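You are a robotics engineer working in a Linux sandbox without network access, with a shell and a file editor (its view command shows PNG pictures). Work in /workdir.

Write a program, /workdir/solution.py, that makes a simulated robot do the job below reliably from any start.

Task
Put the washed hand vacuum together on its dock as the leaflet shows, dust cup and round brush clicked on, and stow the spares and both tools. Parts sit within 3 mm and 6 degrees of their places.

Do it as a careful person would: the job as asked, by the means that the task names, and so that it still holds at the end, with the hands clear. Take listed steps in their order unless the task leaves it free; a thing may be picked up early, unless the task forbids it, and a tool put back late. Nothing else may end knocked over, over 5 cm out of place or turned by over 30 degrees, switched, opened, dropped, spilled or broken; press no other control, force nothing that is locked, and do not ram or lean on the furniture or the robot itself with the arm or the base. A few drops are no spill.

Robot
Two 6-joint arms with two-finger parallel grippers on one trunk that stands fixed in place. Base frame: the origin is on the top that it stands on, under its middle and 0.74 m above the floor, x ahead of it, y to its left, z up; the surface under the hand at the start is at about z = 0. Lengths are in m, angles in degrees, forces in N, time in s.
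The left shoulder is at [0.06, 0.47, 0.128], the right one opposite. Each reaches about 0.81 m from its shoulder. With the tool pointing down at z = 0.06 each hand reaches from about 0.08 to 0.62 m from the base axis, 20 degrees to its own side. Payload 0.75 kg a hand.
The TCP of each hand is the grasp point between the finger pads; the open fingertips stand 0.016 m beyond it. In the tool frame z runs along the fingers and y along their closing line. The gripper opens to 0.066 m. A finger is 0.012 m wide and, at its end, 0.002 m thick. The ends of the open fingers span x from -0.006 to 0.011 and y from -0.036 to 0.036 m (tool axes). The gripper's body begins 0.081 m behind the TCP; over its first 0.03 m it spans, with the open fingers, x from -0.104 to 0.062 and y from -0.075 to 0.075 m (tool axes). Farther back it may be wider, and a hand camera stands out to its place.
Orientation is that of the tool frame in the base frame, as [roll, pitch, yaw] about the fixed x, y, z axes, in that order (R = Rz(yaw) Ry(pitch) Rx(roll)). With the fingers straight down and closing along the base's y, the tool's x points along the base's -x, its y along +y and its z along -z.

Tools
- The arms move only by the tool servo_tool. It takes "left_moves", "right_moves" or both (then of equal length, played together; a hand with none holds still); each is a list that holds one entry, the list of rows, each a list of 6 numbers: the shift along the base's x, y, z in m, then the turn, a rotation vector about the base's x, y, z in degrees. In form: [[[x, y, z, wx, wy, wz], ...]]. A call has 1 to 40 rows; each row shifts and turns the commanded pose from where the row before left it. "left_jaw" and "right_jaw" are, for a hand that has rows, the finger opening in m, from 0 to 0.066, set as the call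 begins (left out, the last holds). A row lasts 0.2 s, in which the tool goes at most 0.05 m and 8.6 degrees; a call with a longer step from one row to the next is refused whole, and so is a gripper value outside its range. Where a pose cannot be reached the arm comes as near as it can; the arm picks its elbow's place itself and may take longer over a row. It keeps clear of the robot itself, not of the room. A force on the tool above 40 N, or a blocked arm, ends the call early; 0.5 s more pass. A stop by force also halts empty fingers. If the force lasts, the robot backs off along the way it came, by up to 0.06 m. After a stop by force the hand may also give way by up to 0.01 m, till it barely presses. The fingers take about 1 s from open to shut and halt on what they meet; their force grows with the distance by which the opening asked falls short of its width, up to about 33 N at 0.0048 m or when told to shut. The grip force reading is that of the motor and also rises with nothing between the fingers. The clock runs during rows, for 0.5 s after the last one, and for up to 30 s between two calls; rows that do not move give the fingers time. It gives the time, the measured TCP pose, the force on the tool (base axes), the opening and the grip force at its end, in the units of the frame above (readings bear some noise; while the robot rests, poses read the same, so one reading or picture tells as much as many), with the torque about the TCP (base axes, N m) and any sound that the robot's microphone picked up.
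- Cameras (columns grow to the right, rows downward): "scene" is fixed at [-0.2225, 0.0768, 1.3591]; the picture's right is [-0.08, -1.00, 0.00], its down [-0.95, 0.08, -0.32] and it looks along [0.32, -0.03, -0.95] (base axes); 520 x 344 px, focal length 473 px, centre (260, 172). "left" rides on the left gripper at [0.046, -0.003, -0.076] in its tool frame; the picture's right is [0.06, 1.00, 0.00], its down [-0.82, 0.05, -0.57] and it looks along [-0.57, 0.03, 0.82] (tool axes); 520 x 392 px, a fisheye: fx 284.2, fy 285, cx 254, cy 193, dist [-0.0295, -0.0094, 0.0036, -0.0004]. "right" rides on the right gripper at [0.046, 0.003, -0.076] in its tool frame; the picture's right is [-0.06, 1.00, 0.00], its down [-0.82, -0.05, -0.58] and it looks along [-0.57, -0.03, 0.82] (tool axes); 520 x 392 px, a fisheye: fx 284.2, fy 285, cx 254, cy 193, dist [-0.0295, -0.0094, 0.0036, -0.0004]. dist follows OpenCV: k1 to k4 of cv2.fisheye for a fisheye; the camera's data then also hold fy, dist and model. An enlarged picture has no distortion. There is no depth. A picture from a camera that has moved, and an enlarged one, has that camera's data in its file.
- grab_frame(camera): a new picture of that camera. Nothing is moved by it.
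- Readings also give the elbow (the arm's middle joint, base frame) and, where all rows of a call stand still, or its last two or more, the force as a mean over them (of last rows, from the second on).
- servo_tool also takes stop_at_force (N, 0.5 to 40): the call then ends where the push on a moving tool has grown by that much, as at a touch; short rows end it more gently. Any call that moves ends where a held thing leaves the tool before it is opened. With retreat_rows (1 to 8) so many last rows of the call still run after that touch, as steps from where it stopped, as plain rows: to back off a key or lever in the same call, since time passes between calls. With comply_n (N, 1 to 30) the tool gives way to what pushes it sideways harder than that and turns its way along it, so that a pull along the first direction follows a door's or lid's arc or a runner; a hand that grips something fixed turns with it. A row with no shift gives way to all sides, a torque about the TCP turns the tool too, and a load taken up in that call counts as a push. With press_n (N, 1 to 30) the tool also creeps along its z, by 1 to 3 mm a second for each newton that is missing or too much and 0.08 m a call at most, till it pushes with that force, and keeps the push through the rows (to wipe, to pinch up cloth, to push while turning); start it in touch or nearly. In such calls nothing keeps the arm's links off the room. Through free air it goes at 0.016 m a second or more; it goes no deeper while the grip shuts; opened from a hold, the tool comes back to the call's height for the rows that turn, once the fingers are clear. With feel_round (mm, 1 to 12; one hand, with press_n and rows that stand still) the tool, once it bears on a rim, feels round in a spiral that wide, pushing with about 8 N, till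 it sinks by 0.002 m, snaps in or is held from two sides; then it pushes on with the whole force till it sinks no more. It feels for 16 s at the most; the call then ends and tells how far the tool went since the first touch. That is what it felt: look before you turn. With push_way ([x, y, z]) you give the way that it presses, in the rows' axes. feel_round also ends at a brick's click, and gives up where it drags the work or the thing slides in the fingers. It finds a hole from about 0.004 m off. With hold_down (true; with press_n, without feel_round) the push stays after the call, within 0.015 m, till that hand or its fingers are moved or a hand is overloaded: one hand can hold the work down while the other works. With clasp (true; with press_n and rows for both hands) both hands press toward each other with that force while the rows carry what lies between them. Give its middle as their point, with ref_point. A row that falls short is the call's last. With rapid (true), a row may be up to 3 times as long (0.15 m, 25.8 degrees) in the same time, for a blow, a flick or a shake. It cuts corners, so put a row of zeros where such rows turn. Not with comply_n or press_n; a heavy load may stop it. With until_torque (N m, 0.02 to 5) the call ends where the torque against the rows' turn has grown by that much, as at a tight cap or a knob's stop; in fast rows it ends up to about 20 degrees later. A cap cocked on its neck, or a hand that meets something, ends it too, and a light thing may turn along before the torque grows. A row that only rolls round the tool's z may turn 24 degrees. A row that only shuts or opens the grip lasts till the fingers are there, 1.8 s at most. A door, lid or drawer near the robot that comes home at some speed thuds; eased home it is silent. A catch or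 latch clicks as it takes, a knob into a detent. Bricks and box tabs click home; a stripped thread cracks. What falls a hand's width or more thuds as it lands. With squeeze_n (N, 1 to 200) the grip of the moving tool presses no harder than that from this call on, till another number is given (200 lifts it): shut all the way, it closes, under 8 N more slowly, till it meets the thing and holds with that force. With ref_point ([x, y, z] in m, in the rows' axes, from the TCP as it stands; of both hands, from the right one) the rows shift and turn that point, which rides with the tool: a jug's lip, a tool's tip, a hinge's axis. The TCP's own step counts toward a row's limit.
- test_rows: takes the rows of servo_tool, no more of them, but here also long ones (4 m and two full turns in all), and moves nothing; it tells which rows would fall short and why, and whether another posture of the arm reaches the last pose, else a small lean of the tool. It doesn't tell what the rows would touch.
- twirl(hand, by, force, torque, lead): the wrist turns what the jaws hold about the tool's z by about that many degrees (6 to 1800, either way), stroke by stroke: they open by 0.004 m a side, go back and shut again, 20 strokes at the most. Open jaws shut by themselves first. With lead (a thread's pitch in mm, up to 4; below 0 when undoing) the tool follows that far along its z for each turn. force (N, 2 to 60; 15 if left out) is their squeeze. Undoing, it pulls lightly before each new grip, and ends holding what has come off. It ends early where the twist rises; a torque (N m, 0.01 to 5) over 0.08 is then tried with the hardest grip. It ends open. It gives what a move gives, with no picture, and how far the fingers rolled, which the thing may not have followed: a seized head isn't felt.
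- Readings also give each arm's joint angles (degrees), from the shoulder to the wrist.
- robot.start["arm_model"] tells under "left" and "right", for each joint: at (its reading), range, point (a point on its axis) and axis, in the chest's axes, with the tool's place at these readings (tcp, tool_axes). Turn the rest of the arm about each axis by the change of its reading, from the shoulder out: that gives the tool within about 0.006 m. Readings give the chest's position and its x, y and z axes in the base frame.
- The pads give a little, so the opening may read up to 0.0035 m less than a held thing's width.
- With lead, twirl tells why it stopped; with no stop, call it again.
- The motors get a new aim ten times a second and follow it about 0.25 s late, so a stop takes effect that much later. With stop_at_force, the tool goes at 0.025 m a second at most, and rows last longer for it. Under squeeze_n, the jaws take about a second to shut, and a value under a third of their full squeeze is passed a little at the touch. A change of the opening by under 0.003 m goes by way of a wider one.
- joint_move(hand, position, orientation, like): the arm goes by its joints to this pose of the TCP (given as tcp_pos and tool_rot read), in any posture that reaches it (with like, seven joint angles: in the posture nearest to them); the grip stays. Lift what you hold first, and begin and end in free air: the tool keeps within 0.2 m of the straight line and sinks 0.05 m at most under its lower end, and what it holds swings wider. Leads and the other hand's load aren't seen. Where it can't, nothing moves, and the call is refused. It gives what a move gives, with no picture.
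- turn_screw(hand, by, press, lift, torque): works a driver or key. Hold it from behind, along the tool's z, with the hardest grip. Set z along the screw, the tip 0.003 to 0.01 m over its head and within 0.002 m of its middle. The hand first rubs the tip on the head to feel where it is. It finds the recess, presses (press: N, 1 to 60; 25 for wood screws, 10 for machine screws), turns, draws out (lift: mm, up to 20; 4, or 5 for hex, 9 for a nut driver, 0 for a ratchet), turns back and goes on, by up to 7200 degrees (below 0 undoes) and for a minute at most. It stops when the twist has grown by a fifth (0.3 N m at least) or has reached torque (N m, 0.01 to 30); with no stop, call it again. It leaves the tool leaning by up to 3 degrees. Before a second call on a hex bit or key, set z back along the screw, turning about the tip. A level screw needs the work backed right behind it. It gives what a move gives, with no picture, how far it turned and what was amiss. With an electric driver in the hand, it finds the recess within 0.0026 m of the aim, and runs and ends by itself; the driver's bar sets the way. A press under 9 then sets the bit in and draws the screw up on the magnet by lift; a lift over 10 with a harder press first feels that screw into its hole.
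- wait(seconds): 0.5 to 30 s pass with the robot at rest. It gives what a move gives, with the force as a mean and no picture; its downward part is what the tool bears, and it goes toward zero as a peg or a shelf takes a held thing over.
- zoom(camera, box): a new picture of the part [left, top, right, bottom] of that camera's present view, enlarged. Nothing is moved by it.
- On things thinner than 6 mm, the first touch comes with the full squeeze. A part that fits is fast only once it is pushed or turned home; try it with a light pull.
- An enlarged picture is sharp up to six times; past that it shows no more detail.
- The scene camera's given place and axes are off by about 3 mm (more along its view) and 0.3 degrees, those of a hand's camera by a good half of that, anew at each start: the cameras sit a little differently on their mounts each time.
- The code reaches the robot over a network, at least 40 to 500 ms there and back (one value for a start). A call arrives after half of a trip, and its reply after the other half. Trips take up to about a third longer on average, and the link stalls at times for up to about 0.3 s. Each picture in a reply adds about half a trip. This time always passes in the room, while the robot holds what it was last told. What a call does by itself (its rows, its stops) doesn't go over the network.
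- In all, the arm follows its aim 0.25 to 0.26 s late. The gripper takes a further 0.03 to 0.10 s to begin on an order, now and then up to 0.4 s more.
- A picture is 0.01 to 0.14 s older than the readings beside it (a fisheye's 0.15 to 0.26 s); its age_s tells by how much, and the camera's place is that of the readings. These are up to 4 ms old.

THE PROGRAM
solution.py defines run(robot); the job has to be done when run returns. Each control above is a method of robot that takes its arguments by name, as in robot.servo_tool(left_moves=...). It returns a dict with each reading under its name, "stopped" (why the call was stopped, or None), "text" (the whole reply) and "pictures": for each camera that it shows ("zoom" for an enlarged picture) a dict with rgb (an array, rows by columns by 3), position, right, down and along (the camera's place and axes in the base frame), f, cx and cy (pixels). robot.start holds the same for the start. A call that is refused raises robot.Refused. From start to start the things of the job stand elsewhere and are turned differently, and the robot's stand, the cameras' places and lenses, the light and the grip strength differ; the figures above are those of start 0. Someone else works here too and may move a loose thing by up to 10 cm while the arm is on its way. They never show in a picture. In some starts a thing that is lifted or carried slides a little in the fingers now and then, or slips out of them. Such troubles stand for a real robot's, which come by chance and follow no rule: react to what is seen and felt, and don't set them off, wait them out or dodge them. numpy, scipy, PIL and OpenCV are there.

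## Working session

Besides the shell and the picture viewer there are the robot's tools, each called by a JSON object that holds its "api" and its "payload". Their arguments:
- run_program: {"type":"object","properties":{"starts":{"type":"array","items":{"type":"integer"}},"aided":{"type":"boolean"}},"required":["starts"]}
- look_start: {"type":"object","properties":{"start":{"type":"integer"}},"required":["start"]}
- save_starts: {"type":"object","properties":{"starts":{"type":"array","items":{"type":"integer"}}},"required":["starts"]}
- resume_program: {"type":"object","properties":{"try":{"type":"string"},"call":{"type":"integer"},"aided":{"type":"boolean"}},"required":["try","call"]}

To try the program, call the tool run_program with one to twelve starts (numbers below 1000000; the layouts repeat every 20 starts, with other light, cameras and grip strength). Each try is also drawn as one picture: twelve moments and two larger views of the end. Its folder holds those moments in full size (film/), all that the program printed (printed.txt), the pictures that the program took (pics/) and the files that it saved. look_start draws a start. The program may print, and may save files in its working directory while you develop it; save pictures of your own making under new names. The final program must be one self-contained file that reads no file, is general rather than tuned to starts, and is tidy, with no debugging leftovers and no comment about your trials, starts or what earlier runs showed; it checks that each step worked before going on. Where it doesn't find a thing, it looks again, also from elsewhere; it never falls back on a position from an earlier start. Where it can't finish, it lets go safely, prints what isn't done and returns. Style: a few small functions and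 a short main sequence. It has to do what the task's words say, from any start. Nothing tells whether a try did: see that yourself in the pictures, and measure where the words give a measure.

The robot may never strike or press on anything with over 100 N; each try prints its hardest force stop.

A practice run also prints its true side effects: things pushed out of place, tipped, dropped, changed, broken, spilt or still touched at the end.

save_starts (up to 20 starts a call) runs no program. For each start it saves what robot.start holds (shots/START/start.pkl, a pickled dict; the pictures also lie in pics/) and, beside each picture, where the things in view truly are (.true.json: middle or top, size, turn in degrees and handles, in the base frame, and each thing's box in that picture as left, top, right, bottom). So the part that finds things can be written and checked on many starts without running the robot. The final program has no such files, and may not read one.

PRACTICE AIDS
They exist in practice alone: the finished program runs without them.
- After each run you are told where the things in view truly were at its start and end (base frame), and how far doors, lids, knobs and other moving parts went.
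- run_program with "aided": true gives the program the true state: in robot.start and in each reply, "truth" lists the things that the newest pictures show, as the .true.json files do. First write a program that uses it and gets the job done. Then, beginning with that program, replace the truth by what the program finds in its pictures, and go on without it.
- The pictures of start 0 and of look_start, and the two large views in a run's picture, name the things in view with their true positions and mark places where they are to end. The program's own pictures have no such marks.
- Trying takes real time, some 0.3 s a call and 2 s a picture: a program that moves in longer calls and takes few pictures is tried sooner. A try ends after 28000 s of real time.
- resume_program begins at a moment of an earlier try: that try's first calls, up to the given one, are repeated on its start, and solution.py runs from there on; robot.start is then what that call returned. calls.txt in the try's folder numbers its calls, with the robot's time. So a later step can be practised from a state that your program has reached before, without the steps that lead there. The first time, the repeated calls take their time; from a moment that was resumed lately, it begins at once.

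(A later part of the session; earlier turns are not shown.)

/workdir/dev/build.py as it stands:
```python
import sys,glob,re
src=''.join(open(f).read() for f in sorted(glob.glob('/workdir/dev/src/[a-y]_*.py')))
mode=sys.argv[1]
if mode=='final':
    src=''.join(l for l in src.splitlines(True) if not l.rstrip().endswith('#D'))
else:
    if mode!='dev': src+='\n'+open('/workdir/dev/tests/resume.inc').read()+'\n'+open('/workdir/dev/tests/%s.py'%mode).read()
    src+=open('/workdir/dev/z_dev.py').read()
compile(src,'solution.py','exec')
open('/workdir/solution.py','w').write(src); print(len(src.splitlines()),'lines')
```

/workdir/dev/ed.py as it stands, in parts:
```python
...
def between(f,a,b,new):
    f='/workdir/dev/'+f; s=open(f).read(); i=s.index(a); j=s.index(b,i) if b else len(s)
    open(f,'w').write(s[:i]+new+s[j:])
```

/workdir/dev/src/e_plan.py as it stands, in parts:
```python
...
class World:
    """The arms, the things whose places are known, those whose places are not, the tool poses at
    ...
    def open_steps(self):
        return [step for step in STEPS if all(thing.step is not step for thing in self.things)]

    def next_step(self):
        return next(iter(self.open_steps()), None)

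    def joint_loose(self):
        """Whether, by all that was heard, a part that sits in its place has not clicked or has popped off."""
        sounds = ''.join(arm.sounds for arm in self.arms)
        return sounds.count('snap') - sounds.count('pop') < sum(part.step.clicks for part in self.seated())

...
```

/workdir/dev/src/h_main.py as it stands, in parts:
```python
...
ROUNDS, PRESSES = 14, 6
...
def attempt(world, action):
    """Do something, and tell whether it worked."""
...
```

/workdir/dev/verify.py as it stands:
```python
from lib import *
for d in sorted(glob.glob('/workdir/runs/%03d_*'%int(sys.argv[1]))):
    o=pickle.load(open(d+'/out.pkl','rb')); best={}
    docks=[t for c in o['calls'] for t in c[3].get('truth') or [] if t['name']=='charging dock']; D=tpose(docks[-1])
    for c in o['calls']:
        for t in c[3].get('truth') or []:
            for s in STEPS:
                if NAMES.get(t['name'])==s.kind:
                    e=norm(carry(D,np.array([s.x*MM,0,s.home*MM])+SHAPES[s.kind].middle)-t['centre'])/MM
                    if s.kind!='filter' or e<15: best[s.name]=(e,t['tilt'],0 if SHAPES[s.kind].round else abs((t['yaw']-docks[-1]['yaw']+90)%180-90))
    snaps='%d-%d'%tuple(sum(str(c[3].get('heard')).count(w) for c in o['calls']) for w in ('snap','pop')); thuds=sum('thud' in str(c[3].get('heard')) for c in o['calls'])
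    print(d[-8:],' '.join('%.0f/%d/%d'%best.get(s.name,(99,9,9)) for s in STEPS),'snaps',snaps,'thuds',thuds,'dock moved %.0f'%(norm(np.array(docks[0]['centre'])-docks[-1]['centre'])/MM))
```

View /tmp/m.png

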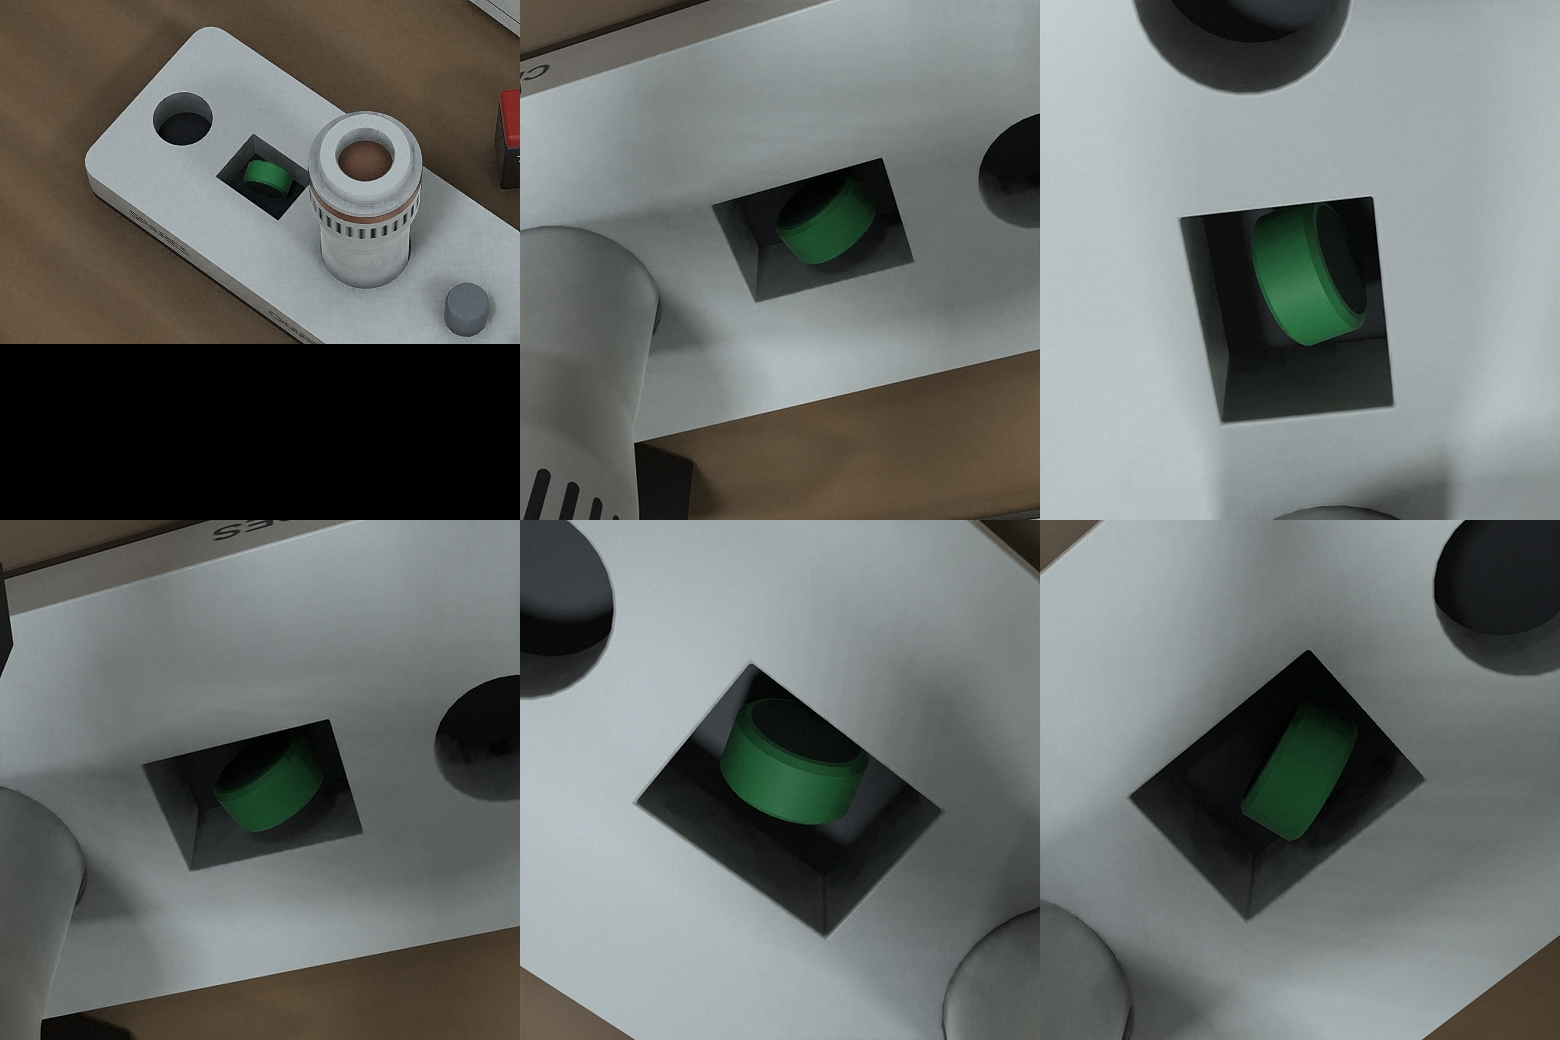

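```bash
cd /workdir/dev; export OPENBLAS_NUM_THREADS=1; cat > _q.py <<'E'
from ed import *
between('src/h_main.py','def run(robot)',None,'''def work(world):
    """Look and act by turns. Tells whether a last look has shown nothing more to do."""
    rounds = []
    while rounds.count(world.next_step()) < ROUNDS:
        rounds.append(world.next_step())
        if attempt(world, survey) and attempt(world, clear_hands):
            if world.joint_loose() and world.presses < PRESSES:
                attempt(world, refasten)
            elif world.open_steps():
                attempt(world, advance)
            else:
                return True
    return False


def run(robot):
    world = World(robot)
    checked = work(world)
    attempt(world, clear_hands)
    undone = [step.name for step in world.open_steps()] + ['the click of a joint'] * world.joint_loose()
    if checked and not undone:
        print('The hand vacuum is together on its dock, and the spares and tools are stowed.')
    else:
        print('Not done:', ', '.join(undone) or 'the last check')
''')
E
python3 _q.py; python3 build.py dev; timeout 550 python3 smoke.py 3 5 7 2>&1 | tail -9
```

```text
1961 lines
The hand vacuum is together on its dock, and the spares and tools are stowed.
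calls 439 sim 377 real 9 cpu 9
3 mot:0 dis:2 fil:0 gua:0 cup:3 bru:1 bat:3 fil:0 cre:3 uph:1
The hand vacuum is together on its dock, and the spares and tools are stowed.
calls 468 sim 396 real 19 cpu 28
5 mot:0 dis:1 fil:0 gua:1 cup:1 bru:0 bat:inf >5 bat:2 fil:0 cre:2 uph:0
The hand vacuum is together on its dock, and the spares and tools are stowed.
calls 466 sim 395 real 19 cpu 46
7 mot:0 dis:0 fil:0 gua:0 cup:1 bru:1 bat:inf >5 bat:2 fil:0 cre:3 uph:0
```

{"api": "run_program", "payload": {"starts": [200,201,202,203,204,205,206,207,208,209,210,211], "aided": true}}

```text
start 200: the program ran to its end; ended at 926 s after 636 calls; force stops 0; side effects: none; picture: runs/045_start200/film.png
truly, at the start (base frame, m): charging dock middle [0.348, 0.055, 0.026], turned -70.0 degrees; motor unit middle [0.271, 0.321, 0.067], turned -169.0 degrees; scent disc middle [0.177, 0.055, 0.006], turned 124.0 degrees; pleated filter middle [0.192, 0.304, 0.028], turned 110.0 degrees; mesh guard middle [0.512, -0.278, 0.026], turned 123.0 degrees; spare battery middle [0.135, -0.169, 0.031], turned -19.0 degrees; pleated filter middle [0.128, 0.228, 0.028], turned 161.0 degrees; crevice tool middle [0.308, -0.173, 0.058], turned 11.0 degrees; upholstery tool middle [0.463, -0.209, 0.03], turned -88.0 degrees; dust cup middle [0.098, 0.034, 0.053], turned -85.0 degrees; round dusting brush middle [0.221, -0.228, 0.028], turned -166.0 degrees; leaflet middle [0.583, 0.04, 0.133], turned -90.0 degrees
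truly, at the end (base frame, m): charging dock middle [0.348, 0.055, 0.026], turned -70.0 degrees; motor unit middle [0.348, 0.055, 0.075], turned 163.0 degrees; mesh guard middle [0.347, 0.056, 0.167], turned 131.0 degrees; spare battery middle [0.325, 0.117, 0.039], turned -71.0 degrees; pleated filter middle [0.307, 0.17, 0.036], turned -155.0 degrees; crevice tool middle [0.369, -0.004, 0.09], turned 110.0 degrees; upholstery tool middle [0.386, -0.053, 0.062], turned -71.0 degrees; dust cup middle [0.348, 0.055, 0.186], turned -50.0 degrees; round dusting brush middle [0.348, 0.055, 0.247], turned 123.0 degrees
Setback: the filter is not where it was.
The hand vacuum is together on its dock, and the spares and tools are stowed.
calls 636 sim 923 real 1172 cpu 132

start 201: the program ran to its end; ended at 771 s after 610 calls; force stops 0; side effects: none; picture: runs/045_start201/film.png
truly, at the start (base frame, m): charging dock middle [0.33, 0.05, 0.026], turned -86.0 degrees; motor unit middle [0.186, 0.061, 0.067], turned -115.0 degrees; scent disc middle [0.178, -0.065, 0.006], turned -32.0 degrees; pleated filter middle [0.139, 0.244, 0.028], turned 131.0 degrees; mesh guard middle [0.305, -0.256, 0.026], turned 91.0 degrees; spare battery middle [0.34, -0.167, 0.031], turned 76.0 degrees; pleated filter middle [0.308, 0.364, 0.028], turned -179.0 degrees; crevice tool middle [0.108, 0.022, 0.058], turned 103.0 degrees; upholstery tool middle [0.426, -0.334, 0.03], turned -113.0 degrees; dust cup middle [0.488, 0.221, 0.053], turned 102.0 degrees; round dusting brush middle [0.147, -0.207, 0.028], turned 42.0 degrees; leaflet middle [0.546, -0.066, 0.133], turned -83.0 degrees
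truly, at the end (base frame, m): charging dock middle [0.33, 0.05, 0.026], turned -86.0 degrees; motor unit middle [0.33, 0.05, 0.075], turned -91.0 degrees; pleated filter middle [0.322, 0.171, 0.036], turned 161.0 degrees; mesh guard middle [0.33, 0.051, 0.167], turned 66.0 degrees; spare battery middle [0.326, 0.116, 0.039], turned 94.0 degrees; crevice tool middle [0.335, -0.013, 0.09], turned 94.0 degrees; upholstery tool middle [0.339, -0.065, 0.062], turned -86.0 degrees; dust cup middle [0.33, 0.05, 0.186], turned 92.0 degrees; round dusting brush middle [0.33, 0.05, 0.247], turned 75.0 degrees
The hand vacuum is together on its dock, and the spares and tools are stowed.
calls 610 sim 770 real 1040 cpu 112

start 202: the program ran to its end; ended at 971 s after 608 calls; force stops 0; side effects: none; picture: runs/045_start202/film.png
truly, at the start (base frame, m): charging dock middle [0.352, 0.112, 0.026], turned -87.0 degrees; motor unit middle [0.218, 0.276, 0.067], turned 2.0 degrees; scent disc middle [0.378, -0.139, 0.006], turned 21.0 degrees; pleated filter middle [0.375, 0.309, 0.028], turned -118.0 degrees; mesh guard middle [0.225, 0.182, 0.026], turned 108.0 degrees; spare battery middle [0.241, 0.102, 0.031], turned 34.0 degrees; pleated filter middle [0.472, 0.191, 0.028], turned 76.0 degrees; crevice tool middle [0.129, -0.019, 0.058], turned -68.0 degrees; upholstery tool middle [0.253, -0.004, 0.03], turned 0.0 degrees; dust cup middle [0.503, 0.443, 0.053], turned 11.0 degrees; round dusting brush middle [0.454, -0.211, 0.028], turned -12.0 degrees; leaflet middle [0.618, 0.103, 0.133], turned -89.0 degrees
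truly, at the end (base frame, m): charging dock middle [0.353, 0.112, 0.026], turned -87.0 degrees; motor unit middle [0.353, 0.111, 0.075], turned -10.0 degrees; pleated filter middle [0.347, 0.233, 0.036], turned -141.0 degrees; mesh guard middle [0.354, 0.11, 0.167], turned 127.0 degrees; spare battery middle [0.35, 0.177, 0.039], turned -87.0 degrees; crevice tool middle [0.356, 0.048, 0.09], turned -87.0 degrees; upholstery tool middle [0.358, -0.004, 0.062], turned 93.0 degrees; dust cup middle [0.353, 0.111, 0.186], turned -33.0 degrees; round dusting brush middle [0.353, 0.111, 0.247], turned 108.0 degrees
The hand vacuum is together on its dock, and the spares and tools are stowed.
calls 608 sim 966 real 1111 cpu 104

start 203: the program ran to its end; ended at 827 s after 614 calls; force stops 0; side effects: none; picture: runs/045_start203/film.png
truly, at the start (base frame, m): charging dock middle [0.334, -0.06, 0.026], turned -90.0 degrees; motor unit middle [0.366, 0.159, 0.067], turned -124.0 degrees; scent disc middle [0.445, 0.13, 0.006], turned -98.0 degrees; pleated filter middle [0.225, 0.034, 0.028], turned 153.0 degrees; mesh guard middle [0.432, -0.283, 0.026], turned -143.0 degrees; spare battery middle [0.156, 0.049, 0.031], turned 25.0 degrees; pleated filter middle [0.35, 0.348, 0.028], turned -63.0 degrees; crevice tool middle [0.295, -0.368, 0.058], turned 112.0 degrees; upholstery tool middle [0.157, -0.255, 0.03], turned -141.0 degrees; dust cup middle [0.192, 0.203, 0.053], turned -158.0 degrees; round dusting brush middle [0.441, 0.012, 0.028], turned -174.0 degrees; leaflet middle [0.583, -0.06, 0.133], turned -90.0 degrees
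truly, at the end (base frame, m): charging dock middle [0.334, -0.06, 0.026], turned -90.0 degrees; motor unit middle [0.334, -0.061, 0.075], turned -137.0 degrees; mesh guard middle [0.335, -0.061, 0.167], turned -79.0 degrees; spare battery middle [0.335, 0.005, 0.039], turned 90.0 degrees; pleated filter middle [0.334, 0.061, 0.036], turned -136.0 degrees; crevice tool middle [0.334, -0.124, 0.09], turned -90.0 degrees; upholstery tool middle [0.334, -0.176, 0.062], turned -91.0 degrees; dust cup middle [0.334, -0.061, 0.186], turned 131.0 degrees; round dusting brush middle [0.334, -0.061, 0.247], turned -158.0 degrees
Setback: the cup is not where it was.
The hand vacuum is together on its dock, and the spares and tools are stowed.
calls 614 sim 825 real 1051 cpu 106

start 204: the program ran to its end; ended at 841 s after 611 calls; force stops 0; side effects: none; picture: runs/045_start204/film.png
truly, at the start (base frame, m): charging dock middle [0.353, 0.026, 0.026], turned 89.0 degrees; motor unit middle [0.199, 0.092, 0.067], turned 23.0 degrees; scent disc middle [0.148, 0.0, 0.006], turned 162.0 degrees; pleated filter middle [0.064, 0.219, 0.028], turned -149.0 degrees; mesh guard middle [0.221, 0.272, 0.026], turned 77.0 degrees; spare battery middle [0.32, -0.203, 0.031], turned 130.0 degrees; pleated filter middle [0.176, -0.13, 0.028], turned -96.0 degrees; crevice tool middle [0.418, -0.183, 0.058], turned -156.0 degrees; upholstery tool middle [0.221, -0.041, 0.03], turned 18.0 degrees; dust cup middle [0.336, 0.23, 0.053], turned -25.0 degrees; round dusting brush middle [0.347, -0.286, 0.028], turned -131.0 degrees; leaflet middle [0.564, 0.016, 0.133], turned -92.0 degrees
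truly, at the end (base frame, m): charging dock middle [0.353, 0.026, 0.026], turned 89.0 degrees; motor unit middle [0.353, 0.026, 0.075], turned 33.0 degrees; pleated filter middle [0.35, -0.095, 0.036], turned 150.0 degrees; mesh guard middle [0.353, 0.025, 0.167], turned 4.0 degrees; spare battery middle [0.351, -0.039, 0.039], turned -92.0 degrees; crevice tool middle [0.354, 0.09, 0.09], turned -91.0 degrees; upholstery tool middle [0.355, 0.143, 0.062], turned -92.0 degrees; dust cup middle [0.353, 0.026, 0.186], turned -72.0 degrees; round dusting brush middle [0.353, 0.026, 0.247], turned 155.0 degrees
The hand vacuum is together on its dock, and the spares and tools are stowed.
calls 611 sim 839 real 1090 cpu 120

start 205: the program ran to its end; ended at 1541 s after 716 calls; force stops 0; side effects: none; picture: runs/045_start205/film.png
truly, at the start (base frame, m): charging dock middle [0.334, 0.04, 0.026], turned -90.0 degrees; motor unit middle [0.219, 0.308, 0.067], turned 1.0 degrees; scent disc middle [0.432, -0.059, 0.006], turned 61.0 degrees; pleated filter middle [0.158, 0.117, 0.028], turned 169.0 degrees; mesh guard middle [0.284, -0.18, 0.026], turned -130.0 degrees; spare battery middle [0.36, -0.157, 0.031], turned -7.0 degrees; pleated filter middle [0.223, 0.167, 0.028], turned 151.0 degrees; crevice tool middle [0.241, 0.004, 0.058], turned 6.0 degrees; upholstery tool middle [0.309, -0.256, 0.03], turned -5.0 degrees; dust cup middle [0.305, 0.326, 0.053], turned -70.0 degrees; round dusting brush middle [0.1, -0.037, 0.028], turned -96.0 degrees; leaflet middle [0.573, -0.004, 0.133], turned -88.0 degrees
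truly, at the end (base frame, m): charging dock middle [0.334, 0.04, 0.026], turned -90.0 degrees; motor unit middle [0.334, 0.041, 0.075], turned 101.0 degrees; scent disc middle [0.196, -0.64, 0.006], turned 121.0 degrees; pleated filter middle [0.158, 0.117, 0.028], turned 169.0 degrees; mesh guard middle [0.284, -0.18, 0.026], turned -130.0 degrees; spare battery middle [0.36, -0.157, 0.031], turned -7.0 degrees; pleated filter middle [0.223, 0.167, 0.028], turned 151.0 degrees; crevice tool middle [0.241, 0.004, 0.058], turned 6.0 degrees; upholstery tool middle [0.309, -0.256, 0.03], turned -5.0 degrees; dust cup middle [0.305, 0.326, 0.053], turned -70.0 degrees; round dusting brush middle [0.1, -0.037, 0.028], turned -96.0 degrees
Setback: the motor is not where it was.
Setback: the motor unit is not to be seen.
Setback: the disc is not where it seemed to be.
Setback: the scent disc is not to be seen.
Setback: the scent disc is not to be seen.
Setback: the scent disc is not to be seen.
Setback: the scent disc is not to be seen.
Setback: the scent disc is not to be seen.
Setback: the scent disc is not to be seen.
Setback: the scent disc is not to be seen.
Setback: the scent disc is not to be seen.
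Setback: the scent disc is not to be seen.
Setback: the scent disc is not to be seen.
Setback: the scent disc is not to be seen.
Not done: scent disc, filter, mesh guard, dust cup, round brush, spare battery, spare filter, crevice tool, upholstery tool
calls 716 sim 1538 real 2070 cpu 735

start 206: the program ran to its end; ended at 697 s after 562 calls; force stops 0; side effects: none; picture: runs/045_start206/film.png
truly, at the start (base frame, m): charging dock middle [0.385, 0.049, 0.026], turned -83.0 degrees; motor unit middle [0.411, 0.429, 0.067], turned -81.0 degrees; scent disc middle [0.217, 0.261, 0.006], turned -89.0 degrees; pleated filter middle [0.43, 0.316, 0.028], turned 50.0 degrees; mesh guard middle [0.253, 0.17, 0.026], turned -54.0 degrees; spare battery middle [0.199, 0.049, 0.031], turned 74.0 degrees; pleated filter middle [0.301, 0.314, 0.028], turned 4.0 degrees; crevice tool middle [0.221, -0.139, 0.058], turned 173.0 degrees; upholstery tool middle [0.307, -0.233, 0.03], turned -29.0 degrees; dust cup middle [0.16, 0.162, 0.053], turned 26.0 degrees; round dusting brush middle [0.244, -0.046, 0.028], turned 80.0 degrees; leaflet middle [0.576, 0.015, 0.133], turned -90.0 degrees
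truly, at the end (base frame, m): charging dock middle [0.385, 0.049, 0.026], turned -83.0 degrees; motor unit middle [0.385, 0.049, 0.075], turned -135.0 degrees; mesh guard middle [0.384, 0.048, 0.167], turned -3.0 degrees; spare battery middle [0.378, 0.114, 0.039], turned 97.0 degrees; pleated filter middle [0.371, 0.17, 0.036], turned -5.0 degrees; crevice tool middle [0.391, -0.014, 0.09], turned -83.0 degrees; upholstery tool middle [0.398, -0.065, 0.062], turned -84.0 degrees; dust cup middle [0.385, 0.049, 0.186], turned 16.0 degrees; round dusting brush middle [0.385, 0.049, 0.247], turned 58.0 degrees
The hand vacuum is together on its dock, and the spares and tools are stowed.
calls 562 sim 696 real 976 cpu 99

start 207: the program ran to its end; ended at 844 s after 603 calls; force stops 0; side effects: none; picture: runs/045_start207/film.png
truly, at the start (base frame, m): charging dock middle [0.345, 0.02, 0.026], turned -91.0 degrees; motor unit middle [0.477, 0.181, 0.067], turned -154.0 degrees; scent disc middle [0.384, 0.269, 0.006], turned -24.0 degrees; pleated filter middle [0.264, 0.256, 0.028], turned -69.0 degrees; mesh guard middle [0.164, 0.089, 0.026], turned 160.0 degrees; spare battery middle [0.222, -0.334, 0.031], turned -35.0 degrees; pleated filter middle [0.173, -0.037, 0.028], turned 155.0 degrees; crevice tool middle [0.249, -0.027, 0.058], turned 89.0 degrees; upholstery tool middle [0.384, -0.18, 0.03], turned -13.0 degrees; dust cup middle [0.535, 0.331, 0.053], turned 59.0 degrees; round dusting brush middle [0.399, -0.27, 0.028], turned -89.0 degrees; leaflet middle [0.633, -0.01, 0.133], turned -90.0 degrees
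truly, at the end (base frame, m): charging dock middle [0.345, 0.02, 0.026], turned -91.0 degrees; motor unit middle [0.346, 0.019, 0.075], turned -174.0 degrees; pleated filter middle [0.349, 0.141, 0.036], turned -35.0 degrees; mesh guard middle [0.346, 0.019, 0.167], turned -153.0 degrees; spare battery middle [0.347, 0.086, 0.039], turned -91.0 degrees; crevice tool middle [0.344, -0.044, 0.09], turned 89.0 degrees; upholstery tool middle [0.342, -0.097, 0.062], turned 89.0 degrees; dust cup middle [0.346, 0.019, 0.186], turned 29.0 degrees; round dusting brush middle [0.346, 0.019, 0.247], turned -164.0 degrees
The hand vacuum is together on its dock, and the spares and tools are stowed.
calls 603 sim 841 real 1077 cpu 108

start 208: the program ran to its end; ended at 851 s after 610 calls; force stops 0; side effects: none; picture: runs/045_start208/film.png
truly, at the start (base frame, m): charging dock middle [0.425, -0.053, 0.026], turned -90.0 degrees; motor unit middle [0.169, 0.091, 0.067], turned -46.0 degrees; scent disc middle [0.401, 0.264, 0.006], turned -60.0 degrees; pleated filter middle [0.557, 0.302, 0.028], turned -68.0 degrees; mesh guard middle [0.088, -0.127, 0.026], turned 123.0 degrees; spare battery middle [0.14, -0.278, 0.031], turned 20.0 degrees; pleated filter middle [0.29, 0.178, 0.028], turned -108.0 degrees; crevice tool middle [0.398, -0.362, 0.058], turned -92.0 degrees; upholstery tool middle [0.335, -0.385, 0.03], turned 73.0 degrees; dust cup middle [0.213, 0.2, 0.053], turned 114.0 degrees; round dusting brush middle [0.286, -0.119, 0.028], turned 48.0 degrees; leaflet middle [0.621, -0.036, 0.133], turned -87.0 degrees
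truly, at the end (base frame, m): charging dock middle [0.425, -0.053, 0.026], turned -90.0 degrees; motor unit middle [0.425, -0.052, 0.075], turned -78.0 degrees; mesh guard middle [0.426, -0.052, 0.167], turned 111.0 degrees; spare battery middle [0.426, 0.012, 0.039], turned -90.0 degrees; pleated filter middle [0.426, 0.069, 0.036], turned -136.0 degrees; crevice tool middle [0.425, -0.116, 0.09], turned 90.0 degrees; upholstery tool middle [0.425, -0.169, 0.062], turned 90.0 degrees; dust cup middle [0.425, -0.052, 0.186], turned 85.0 degrees; round dusting brush middle [0.425, -0.052, 0.247], turned 134.0 degrees
The hand vacuum is together on its dock, and the spares and tools are stowed.
calls 610 sim 849 real 1104 cpu 119

start 209: the program ran to its end; ended at 845 s after 642 calls; force stops 0; side effects: none; picture: runs/045_start209/film.png
truly, at the start (base frame, m): charging dock middle [0.239, 0.045, 0.026], turned 90.0 degrees; motor unit middle [0.308, 0.426, 0.067], turned 111.0 degrees; scent disc middle [0.15, 0.254, 0.006], turned -129.0 degrees; pleated filter middle [0.234, 0.33, 0.028], turned 14.0 degrees; mesh guard middle [0.088, 0.243, 0.026], turned 12.0 degrees; spare battery middle [0.116, 0.162, 0.031], turned 56.0 degrees; pleated filter middle [0.355, 0.244, 0.028], turned 124.0 degrees; crevice tool middle [0.356, -0.002, 0.058], turned -96.0 degrees; upholstery tool middle [0.088, 0.02, 0.03], turned 41.0 degrees; dust cup middle [0.007, 0.251, 0.053], turned -29.0 degrees; round dusting brush middle [0.298, -0.18, 0.028], turned 172.0 degrees; leaflet middle [0.52, 0.12, 0.133], turned -92.0 degrees
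truly, at the end (base frame, m): charging dock middle [0.239, 0.045, 0.026], turned 90.0 degrees; motor unit middle [0.239, 0.044, 0.075], turned 53.0 degrees; pleated filter middle [0.24, -0.076, 0.036], turned -153.0 degrees; mesh guard middle [0.239, 0.044, 0.167], turned 97.0 degrees; spare battery middle [0.24, -0.02, 0.039], turned 90.0 degrees; crevice tool middle [0.239, 0.109, 0.09], turned -89.0 degrees; upholstery tool middle [0.239, 0.161, 0.062], turned 90.0 degrees; dust cup middle [0.239, 0.044, 0.186], turned 13.0 degrees; round dusting brush middle [0.239, 0.044, 0.247], turned -115.0 degrees
Setback: the disc is not where it was.
Setback: the disc is not home yet.
The hand vacuum is together on its dock, and the spares and tools are stowed.
calls 642 sim 843 real 1095 cpu 117

start 210: the program ran to its end; ended at 816 s after 614 calls; force stops 0; side effects: none; picture: runs/045_start210/film.png
truly, at the start (base frame, m): charging dock middle [0.317, 0.059, 0.026], turned -88.0 degrees; motor unit middle [0.316, 0.307, 0.067], turned -90.0 degrees; scent disc middle [0.126, 0.21, 0.006], turned -144.0 degrees; pleated filter middle [0.388, 0.257, 0.028], turned -63.0 degrees; mesh guard middle [0.178, 0.079, 0.026], turned 115.0 degrees; spare battery middle [0.186, -0.144, 0.031], turned -27.0 degrees; pleated filter middle [0.261, 0.395, 0.028], turned 31.0 degrees; crevice tool middle [0.173, -0.224, 0.058], turned 91.0 degrees; upholstery tool middle [0.135, -0.02, 0.03], turned -96.0 degrees; dust cup middle [0.409, 0.41, 0.053], turned 110.0 degrees; round dusting brush middle [0.28, -0.3, 0.028], turned 39.0 degrees; leaflet middle [0.56, 0.04, 0.133], turned -87.0 degrees
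truly, at the end (base frame, m): charging dock middle [0.317, 0.059, 0.026], turned -88.0 degrees; motor unit middle [0.317, 0.059, 0.075], turned -106.0 degrees; mesh guard middle [0.317, 0.059, 0.167], turned 154.0 degrees; spare battery middle [0.315, 0.125, 0.039], turned -90.0 degrees; pleated filter middle [0.314, 0.181, 0.036], turned 4.0 degrees; crevice tool middle [0.319, -0.004, 0.09], turned 92.0 degrees; upholstery tool middle [0.321, -0.056, 0.062], turned -89.0 degrees; dust cup middle [0.317, 0.059, 0.186], turned 65.0 degrees; round dusting brush middle [0.317, 0.059, 0.247], turned -35.0 degrees
The hand vacuum is together on its dock, and the spares and tools are stowed.
calls 614 sim 814 real 1103 cpu 121

start 211: the program ran to its end; ended at 832 s after 620 calls; force stops 0; side effects: none; picture: runs/045_start211/film.png
truly, at the start (base frame, m): charging dock middle [0.317, 0.044, 0.026], turned -92.0 degrees; motor unit middle [0.141, 0.207, 0.067], turned -19.0 degrees; scent disc middle [0.184, 0.046, 0.006], turned -100.0 degrees; pleated filter middle [0.068, -0.11, 0.028], turned 63.0 degrees; mesh guard middle [0.195, -0.209, 0.026], turned -126.0 degrees; spare battery middle [0.329, -0.234, 0.031], turned 167.0 degrees; pleated filter middle [0.252, 0.275, 0.028], turned -178.0 degrees; crevice tool middle [0.004, -0.132, 0.058], turned 96.0 degrees; upholstery tool middle [0.301, -0.357, 0.03], turned 45.0 degrees; dust cup middle [0.083, 0.116, 0.053], turned -136.0 degrees; round dusting brush middle [0.168, -0.061, 0.028], turned -53.0 degrees; leaflet middle [0.52, -0.138, 0.133], turned -91.0 degrees
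truly, at the end (base frame, m): charging dock middle [0.317, 0.044, 0.026], turned -92.0 degrees; motor unit middle [0.317, 0.043, 0.075], turned -3.0 degrees; pleated filter middle [0.322, 0.165, 0.036], turned 114.0 degrees; mesh guard middle [0.317, 0.045, 0.167], turned 125.0 degrees; spare battery middle [0.32, 0.109, 0.039], turned -92.0 degrees; crevice tool middle [0.314, -0.019, 0.09], turned 88.0 degrees; upholstery tool middle [0.312, -0.072, 0.062], turned 87.0 degrees; dust cup middle [0.317, 0.043, 0.186], turned -108.0 degrees; round dusting brush middle [0.317, 0.043, 0.247], turned -13.0 degrees
The hand vacuum is together on its dock, and the spares and tools are stowed.
calls 620 sim 830 real 1110 cpu 119
```

```bash
cd /workdir/dev; python3 verify.py 45; ./lg 45:205 0 330 "FIND|TROUBLE|SOUND|=====|STOPPED|fetch|END|closed|lifted" | head -90
```

```text
start200 0/0/0 1/0/0 1/0/0 1/0/0 1/0/0 1/0/0 0/0/1 1/0/0 2/0/0 2/0/1 snaps 2-0 thuds 0 dock moved 0
start201 0/0/0 0/0/0 1/0/0 1/0/0 1/0/0 1/0/0 1/0/0 1/0/0 1/0/0 1/0/0 snaps 2-0 thuds 0 dock moved 0
start202 1/0/0 1/0/0 1/0/0 2/0/0 1/0/0 1/0/0 1/0/0 1/0/0 1/0/0 1/0/0 snaps 2-0 thuds 0 dock moved 1
start203 1/0/0 0/0/0 1/0/0 1/0/0 1/0/0 1/0/0 1/0/0 1/0/0 0/0/0 0/0/1 snaps 2-0 thuds 0 dock moved 0
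start204 1/0/0 1/0/0 1/0/0 1/0/0 1/0/0 1/0/0 1/0/1 1/0/0 0/0/0 1/0/1 snaps 2-0 thuds 0 dock moved 0
start205 1/0/0 704/180/0 99/9/9 266/0/0 317/0/0 329/0/0 264/0/83 99/9/9 102/0/84 185/0/85 snaps 0-0 thuds 1 dock moved 0
start206 0/0/0 1/0/0 2/0/0 1/0/0 1/0/0 1/0/0 1/0/0 1/0/0 2/0/0 2/0/1 snaps 2-0 thuds 0 dock moved 0
start207 2/0/0 1/0/0 0/0/0 1/0/0 2/0/0 2/0/0 1/0/0 2/0/0 0/0/0 1/0/0 snaps 2-0 thuds 0 dock moved 0
start208 1/0/0 1/0/0 2/0/0 1/0/0 1/0/0 1/0/0 1/0/0 1/0/0 1/0/0 0/0/0 snaps 2-0 thuds 0 dock moved 0
start209 1/0/0 1/0/0 1/0/0 1/0/0 1/0/0 1/0/0 1/0/0 1/0/0 0/0/1 0/0/0 snaps 2-0 thuds 0 dock moved 0
start210 0/0/0 1/0/0 1/0/0 0/0/0 1/0/0 1/0/0 0/0/2 1/0/0 1/0/0 1/0/1 snaps 2-0 thuds 0 dock moved 0
start211 1/0/0 1/0/0 1/0/0 1/0/0 1/0/0 1/0/0 1/0/0 1/0/0 1/0/0 1/0/1 snaps 2-0 thuds 0 dock moved 0
5 FIND dock 004_scene [1.21] [326.71 44.0 26.0] 0.0 -90.0 dock xyz [334, 40, 26] yaw -90.0 tilt 0 foot 0
6 FIND leaflet 004_scene [1.22] [568.42 0.0 140.2] 2.4 -87.4 
7 FIND motor 004_scene [0.98] [211.96 312.5 66.5] 0.0 2.0 motor xyz [219, 308, 67] yaw 1.0 tilt 0 foot 0
8 FIND battery 004_scene [0.96] [352.42 -153.7 31.] 0.0 171.0 battery xyz [360, -157, 31] yaw -7.0 tilt 0 foot 0
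9 FIND upholstery 004_scene [1.23] [301.83 -252.7 30.0] 0.0 -5.1 upholstery xyz [309, -256, 30] yaw -5.0 tilt 0 foot 0
10 FIND filter 004_scene [0.96] [150.85 121.1 27.5] 0.0 0.2 filter xyz [158, 117, 28] yaw 169.0 tilt 0 foot 0 | filter xyz [223, 167, 28] yaw 151.0 tilt 0 foot 0
11 FIND filter 004_scene [0.99] [215.65 171.5 27.5] 0.0 1.8 filter xyz [158, 117, 28] yaw 169.0 tilt 0 foot 0 | filter xyz [223, 167, 28] yaw 151.0 tilt 0 foot 0
12 FIND disc 004_scene [1.25] [425.16 -55.2 6.1] 0.0 1.0 disc xyz [432, -59, 6] yaw 61.0 tilt 0 foot 0
13 FIND brush 004_scene [0.89] [91.86 -33.0 28.] 0.0 -0.1 brush xyz [100, -37, 28] yaw -96.0 tilt 0 foot 0
14 FIND cup 004_scene [0.82] [297.49 331.2 52.5] 0.0 1.4 cup xyz [305, 326, 53] yaw -70.0 tilt 0 foot 0
15 FIND crevice 004_scene [1.02] [234.19 7.6 57.5] 0.0 5.6 crevice xyz [241, 4, 58] yaw 6.0 tilt 0 foot 0
16 FIND guard 004_scene [0.91] [276.58 -176.6 26.] 0.0 1.4 guard xyz [284, -180, 26] yaw -130.0 tilt 0 foot 0
16 ===== motor 0.00 left 0.05 10.00
27 closed 52.90 [-0.79 -0.0 -1.0 -0. -0.0 -0.3] [-1.7 -0.4 0.9]
29 lifted 52.90 [-0.23 0.3 -1.2 -0.2 0.0 -0.2] motor xyz [219, 308, 105] yaw 2.0 tilt 0 foot 39
59 END [0.26 -0.09 -0.1 0.1 -0.4 75.1] True motor xyz [334, 39, 75] yaw -17.0 tilt 0 foot 8
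73 ===== disc 1.70 right 0.03 20.00
86 closed 22.10 [0.63 0.0 -0.6 0.0 -0.2 0.1] [-1.4 -1.8 1.5]
88 lifted 22.10 [0.4 -0.66 -0.2 0.4 0.2 -0.0] disc xyz [431, -61, 46] yaw 61.0 tilt 1 foot 39
113 TROUBLE the motor is not where it was
126 FIND dock 125_scene [1.19] [326.71 44.0 26.0] 0.0 -90.0 dock xyz [334, 40, 26] yaw -90.0 tilt 0 foot 0
127 TROUBLE the motor unit is not to be seen
147 FIND motor 138_scene [0.0, 0.16, 0.21, 0.41] [331.7 67.25 110.7] 159.6 -142.3 motor xyz [413, -548, 159] yaw -88.0 tilt 18 foot 86
154 FIND motor 149_left [0.0, 0.0, 0.34, 0.39] [280.09 3.2 75.3] 84.5 166.8 motor xyz [413, -548, 160] yaw -88.0 tilt 17 foot 87
165 FIND motor 157_scene [0.0, 0.18, 0.24, 0.36] [333.24 67.7 101.7] 159.0 -146.3 motor xyz [413, -548, 161] yaw -88.0 tilt 17 foot 88
169 FIND motor 156_left [0.0, 0.0, 0.0, 0.29] [271.87 86.9 82.7] 58.0 134.1 motor xyz [413, -548, 161] yaw -88.0 tilt 16 foot 88
181 FIND motor 172_scene [0.0, 0.18, 0.37, 0.34] [335.65 167.4 57.4] 85.8 -2.3 motor xyz [413, -548, 162] yaw -88.0 tilt 16 foot 89
185 FIND motor 171_left [0.0, 0.0, 0.0, 0.39] [312.75 101.7 124.1] 28.0 -164.5 motor xyz [413, -548, 162] yaw -88.0 tilt 16 foot 89
197 FIND motor 188_scene [0.0, 0.19, 0.22, 0.35] [332.6 90.29 98.0] 29.4 -137.9 motor xyz [413, -548, 162] yaw -88.0 tilt 16 foot 89
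197 FIND motor 187_left [0.0, 0.0, 0.0, 0.0] motor xyz [413, -548, 162] yaw -88.0 tilt 16 foot 89
202 SOUND heard thud, thud
213 FIND motor 204_scene [0.0, 0.14, 0.62, 0.34] [299.58 -492.6 25.6] 86.4 -162.1 motor xyz [304, -497, 26] yaw -64.0 tilt 87 foot -9
214 FIND motor 203_right [0.0, 0.0, 1.19] [296.57 -494.8 29.0] 86.8 -138.8 motor xyz [304, -497, 26] yaw -64.0 tilt 87 foot -9
221 FIND motor 220_right [0.0, 0.0, 1.2] [295.09 -492.69 28.5] 87.0 -166.0 motor xyz [304, -497, 26] yaw -64.0 tilt 87 foot -9
221 fetch motor 18.05 13.47 right 0.0 0.0 70.0 17.06
230 closed 44.00 [-0.96 0.5 -0.9 0.1 0.3 -0.2] [0.4 0.3 5.1]
232 lifted 44.00 [1.45 -1.3 -0.9 -0.8 0.2 -0.4] motor xyz [302, -497, 63] yaw -65.0 tilt 86 foot 29
266 FIND motor 264_right [0.0, 0.25, 1.05] [189.47 -179.2 67.8] 0.1 -0.7 motor xyz [197, -182, 67] yaw 70.0 tilt 0 foot 0
266 ===== motor 0.82 right 0.05 20.00
275 closed 52.90 [-0.46 -0.0 -1.1 -0.1 0.2 0.3] [-2.5 -1.7 2.]
277 lifted 52.90 [-1.1 -1.08 -1.3 -0.0 -0.2 0.4] motor xyz [196, -184, 103] yaw 70.0 tilt 1 foot 36
305 END [-0.09 0.92 0.1 -0.3 0.3 120.1] True motor xyz [334, 41, 75] yaw 101.0 tilt 0 foot 8
321 END [1.96 -1.46 1.2 0.3 0.0 149.9] False 
326 FIND disc 326_left [0.0, 0.0, 0.0, 0.0, 0.0] 
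329 FIND disc 329_left [0.0, 0.0, 0.0, 0.0, 0.0] 
330 TROUBLE the disc is not where it seemed to be
```

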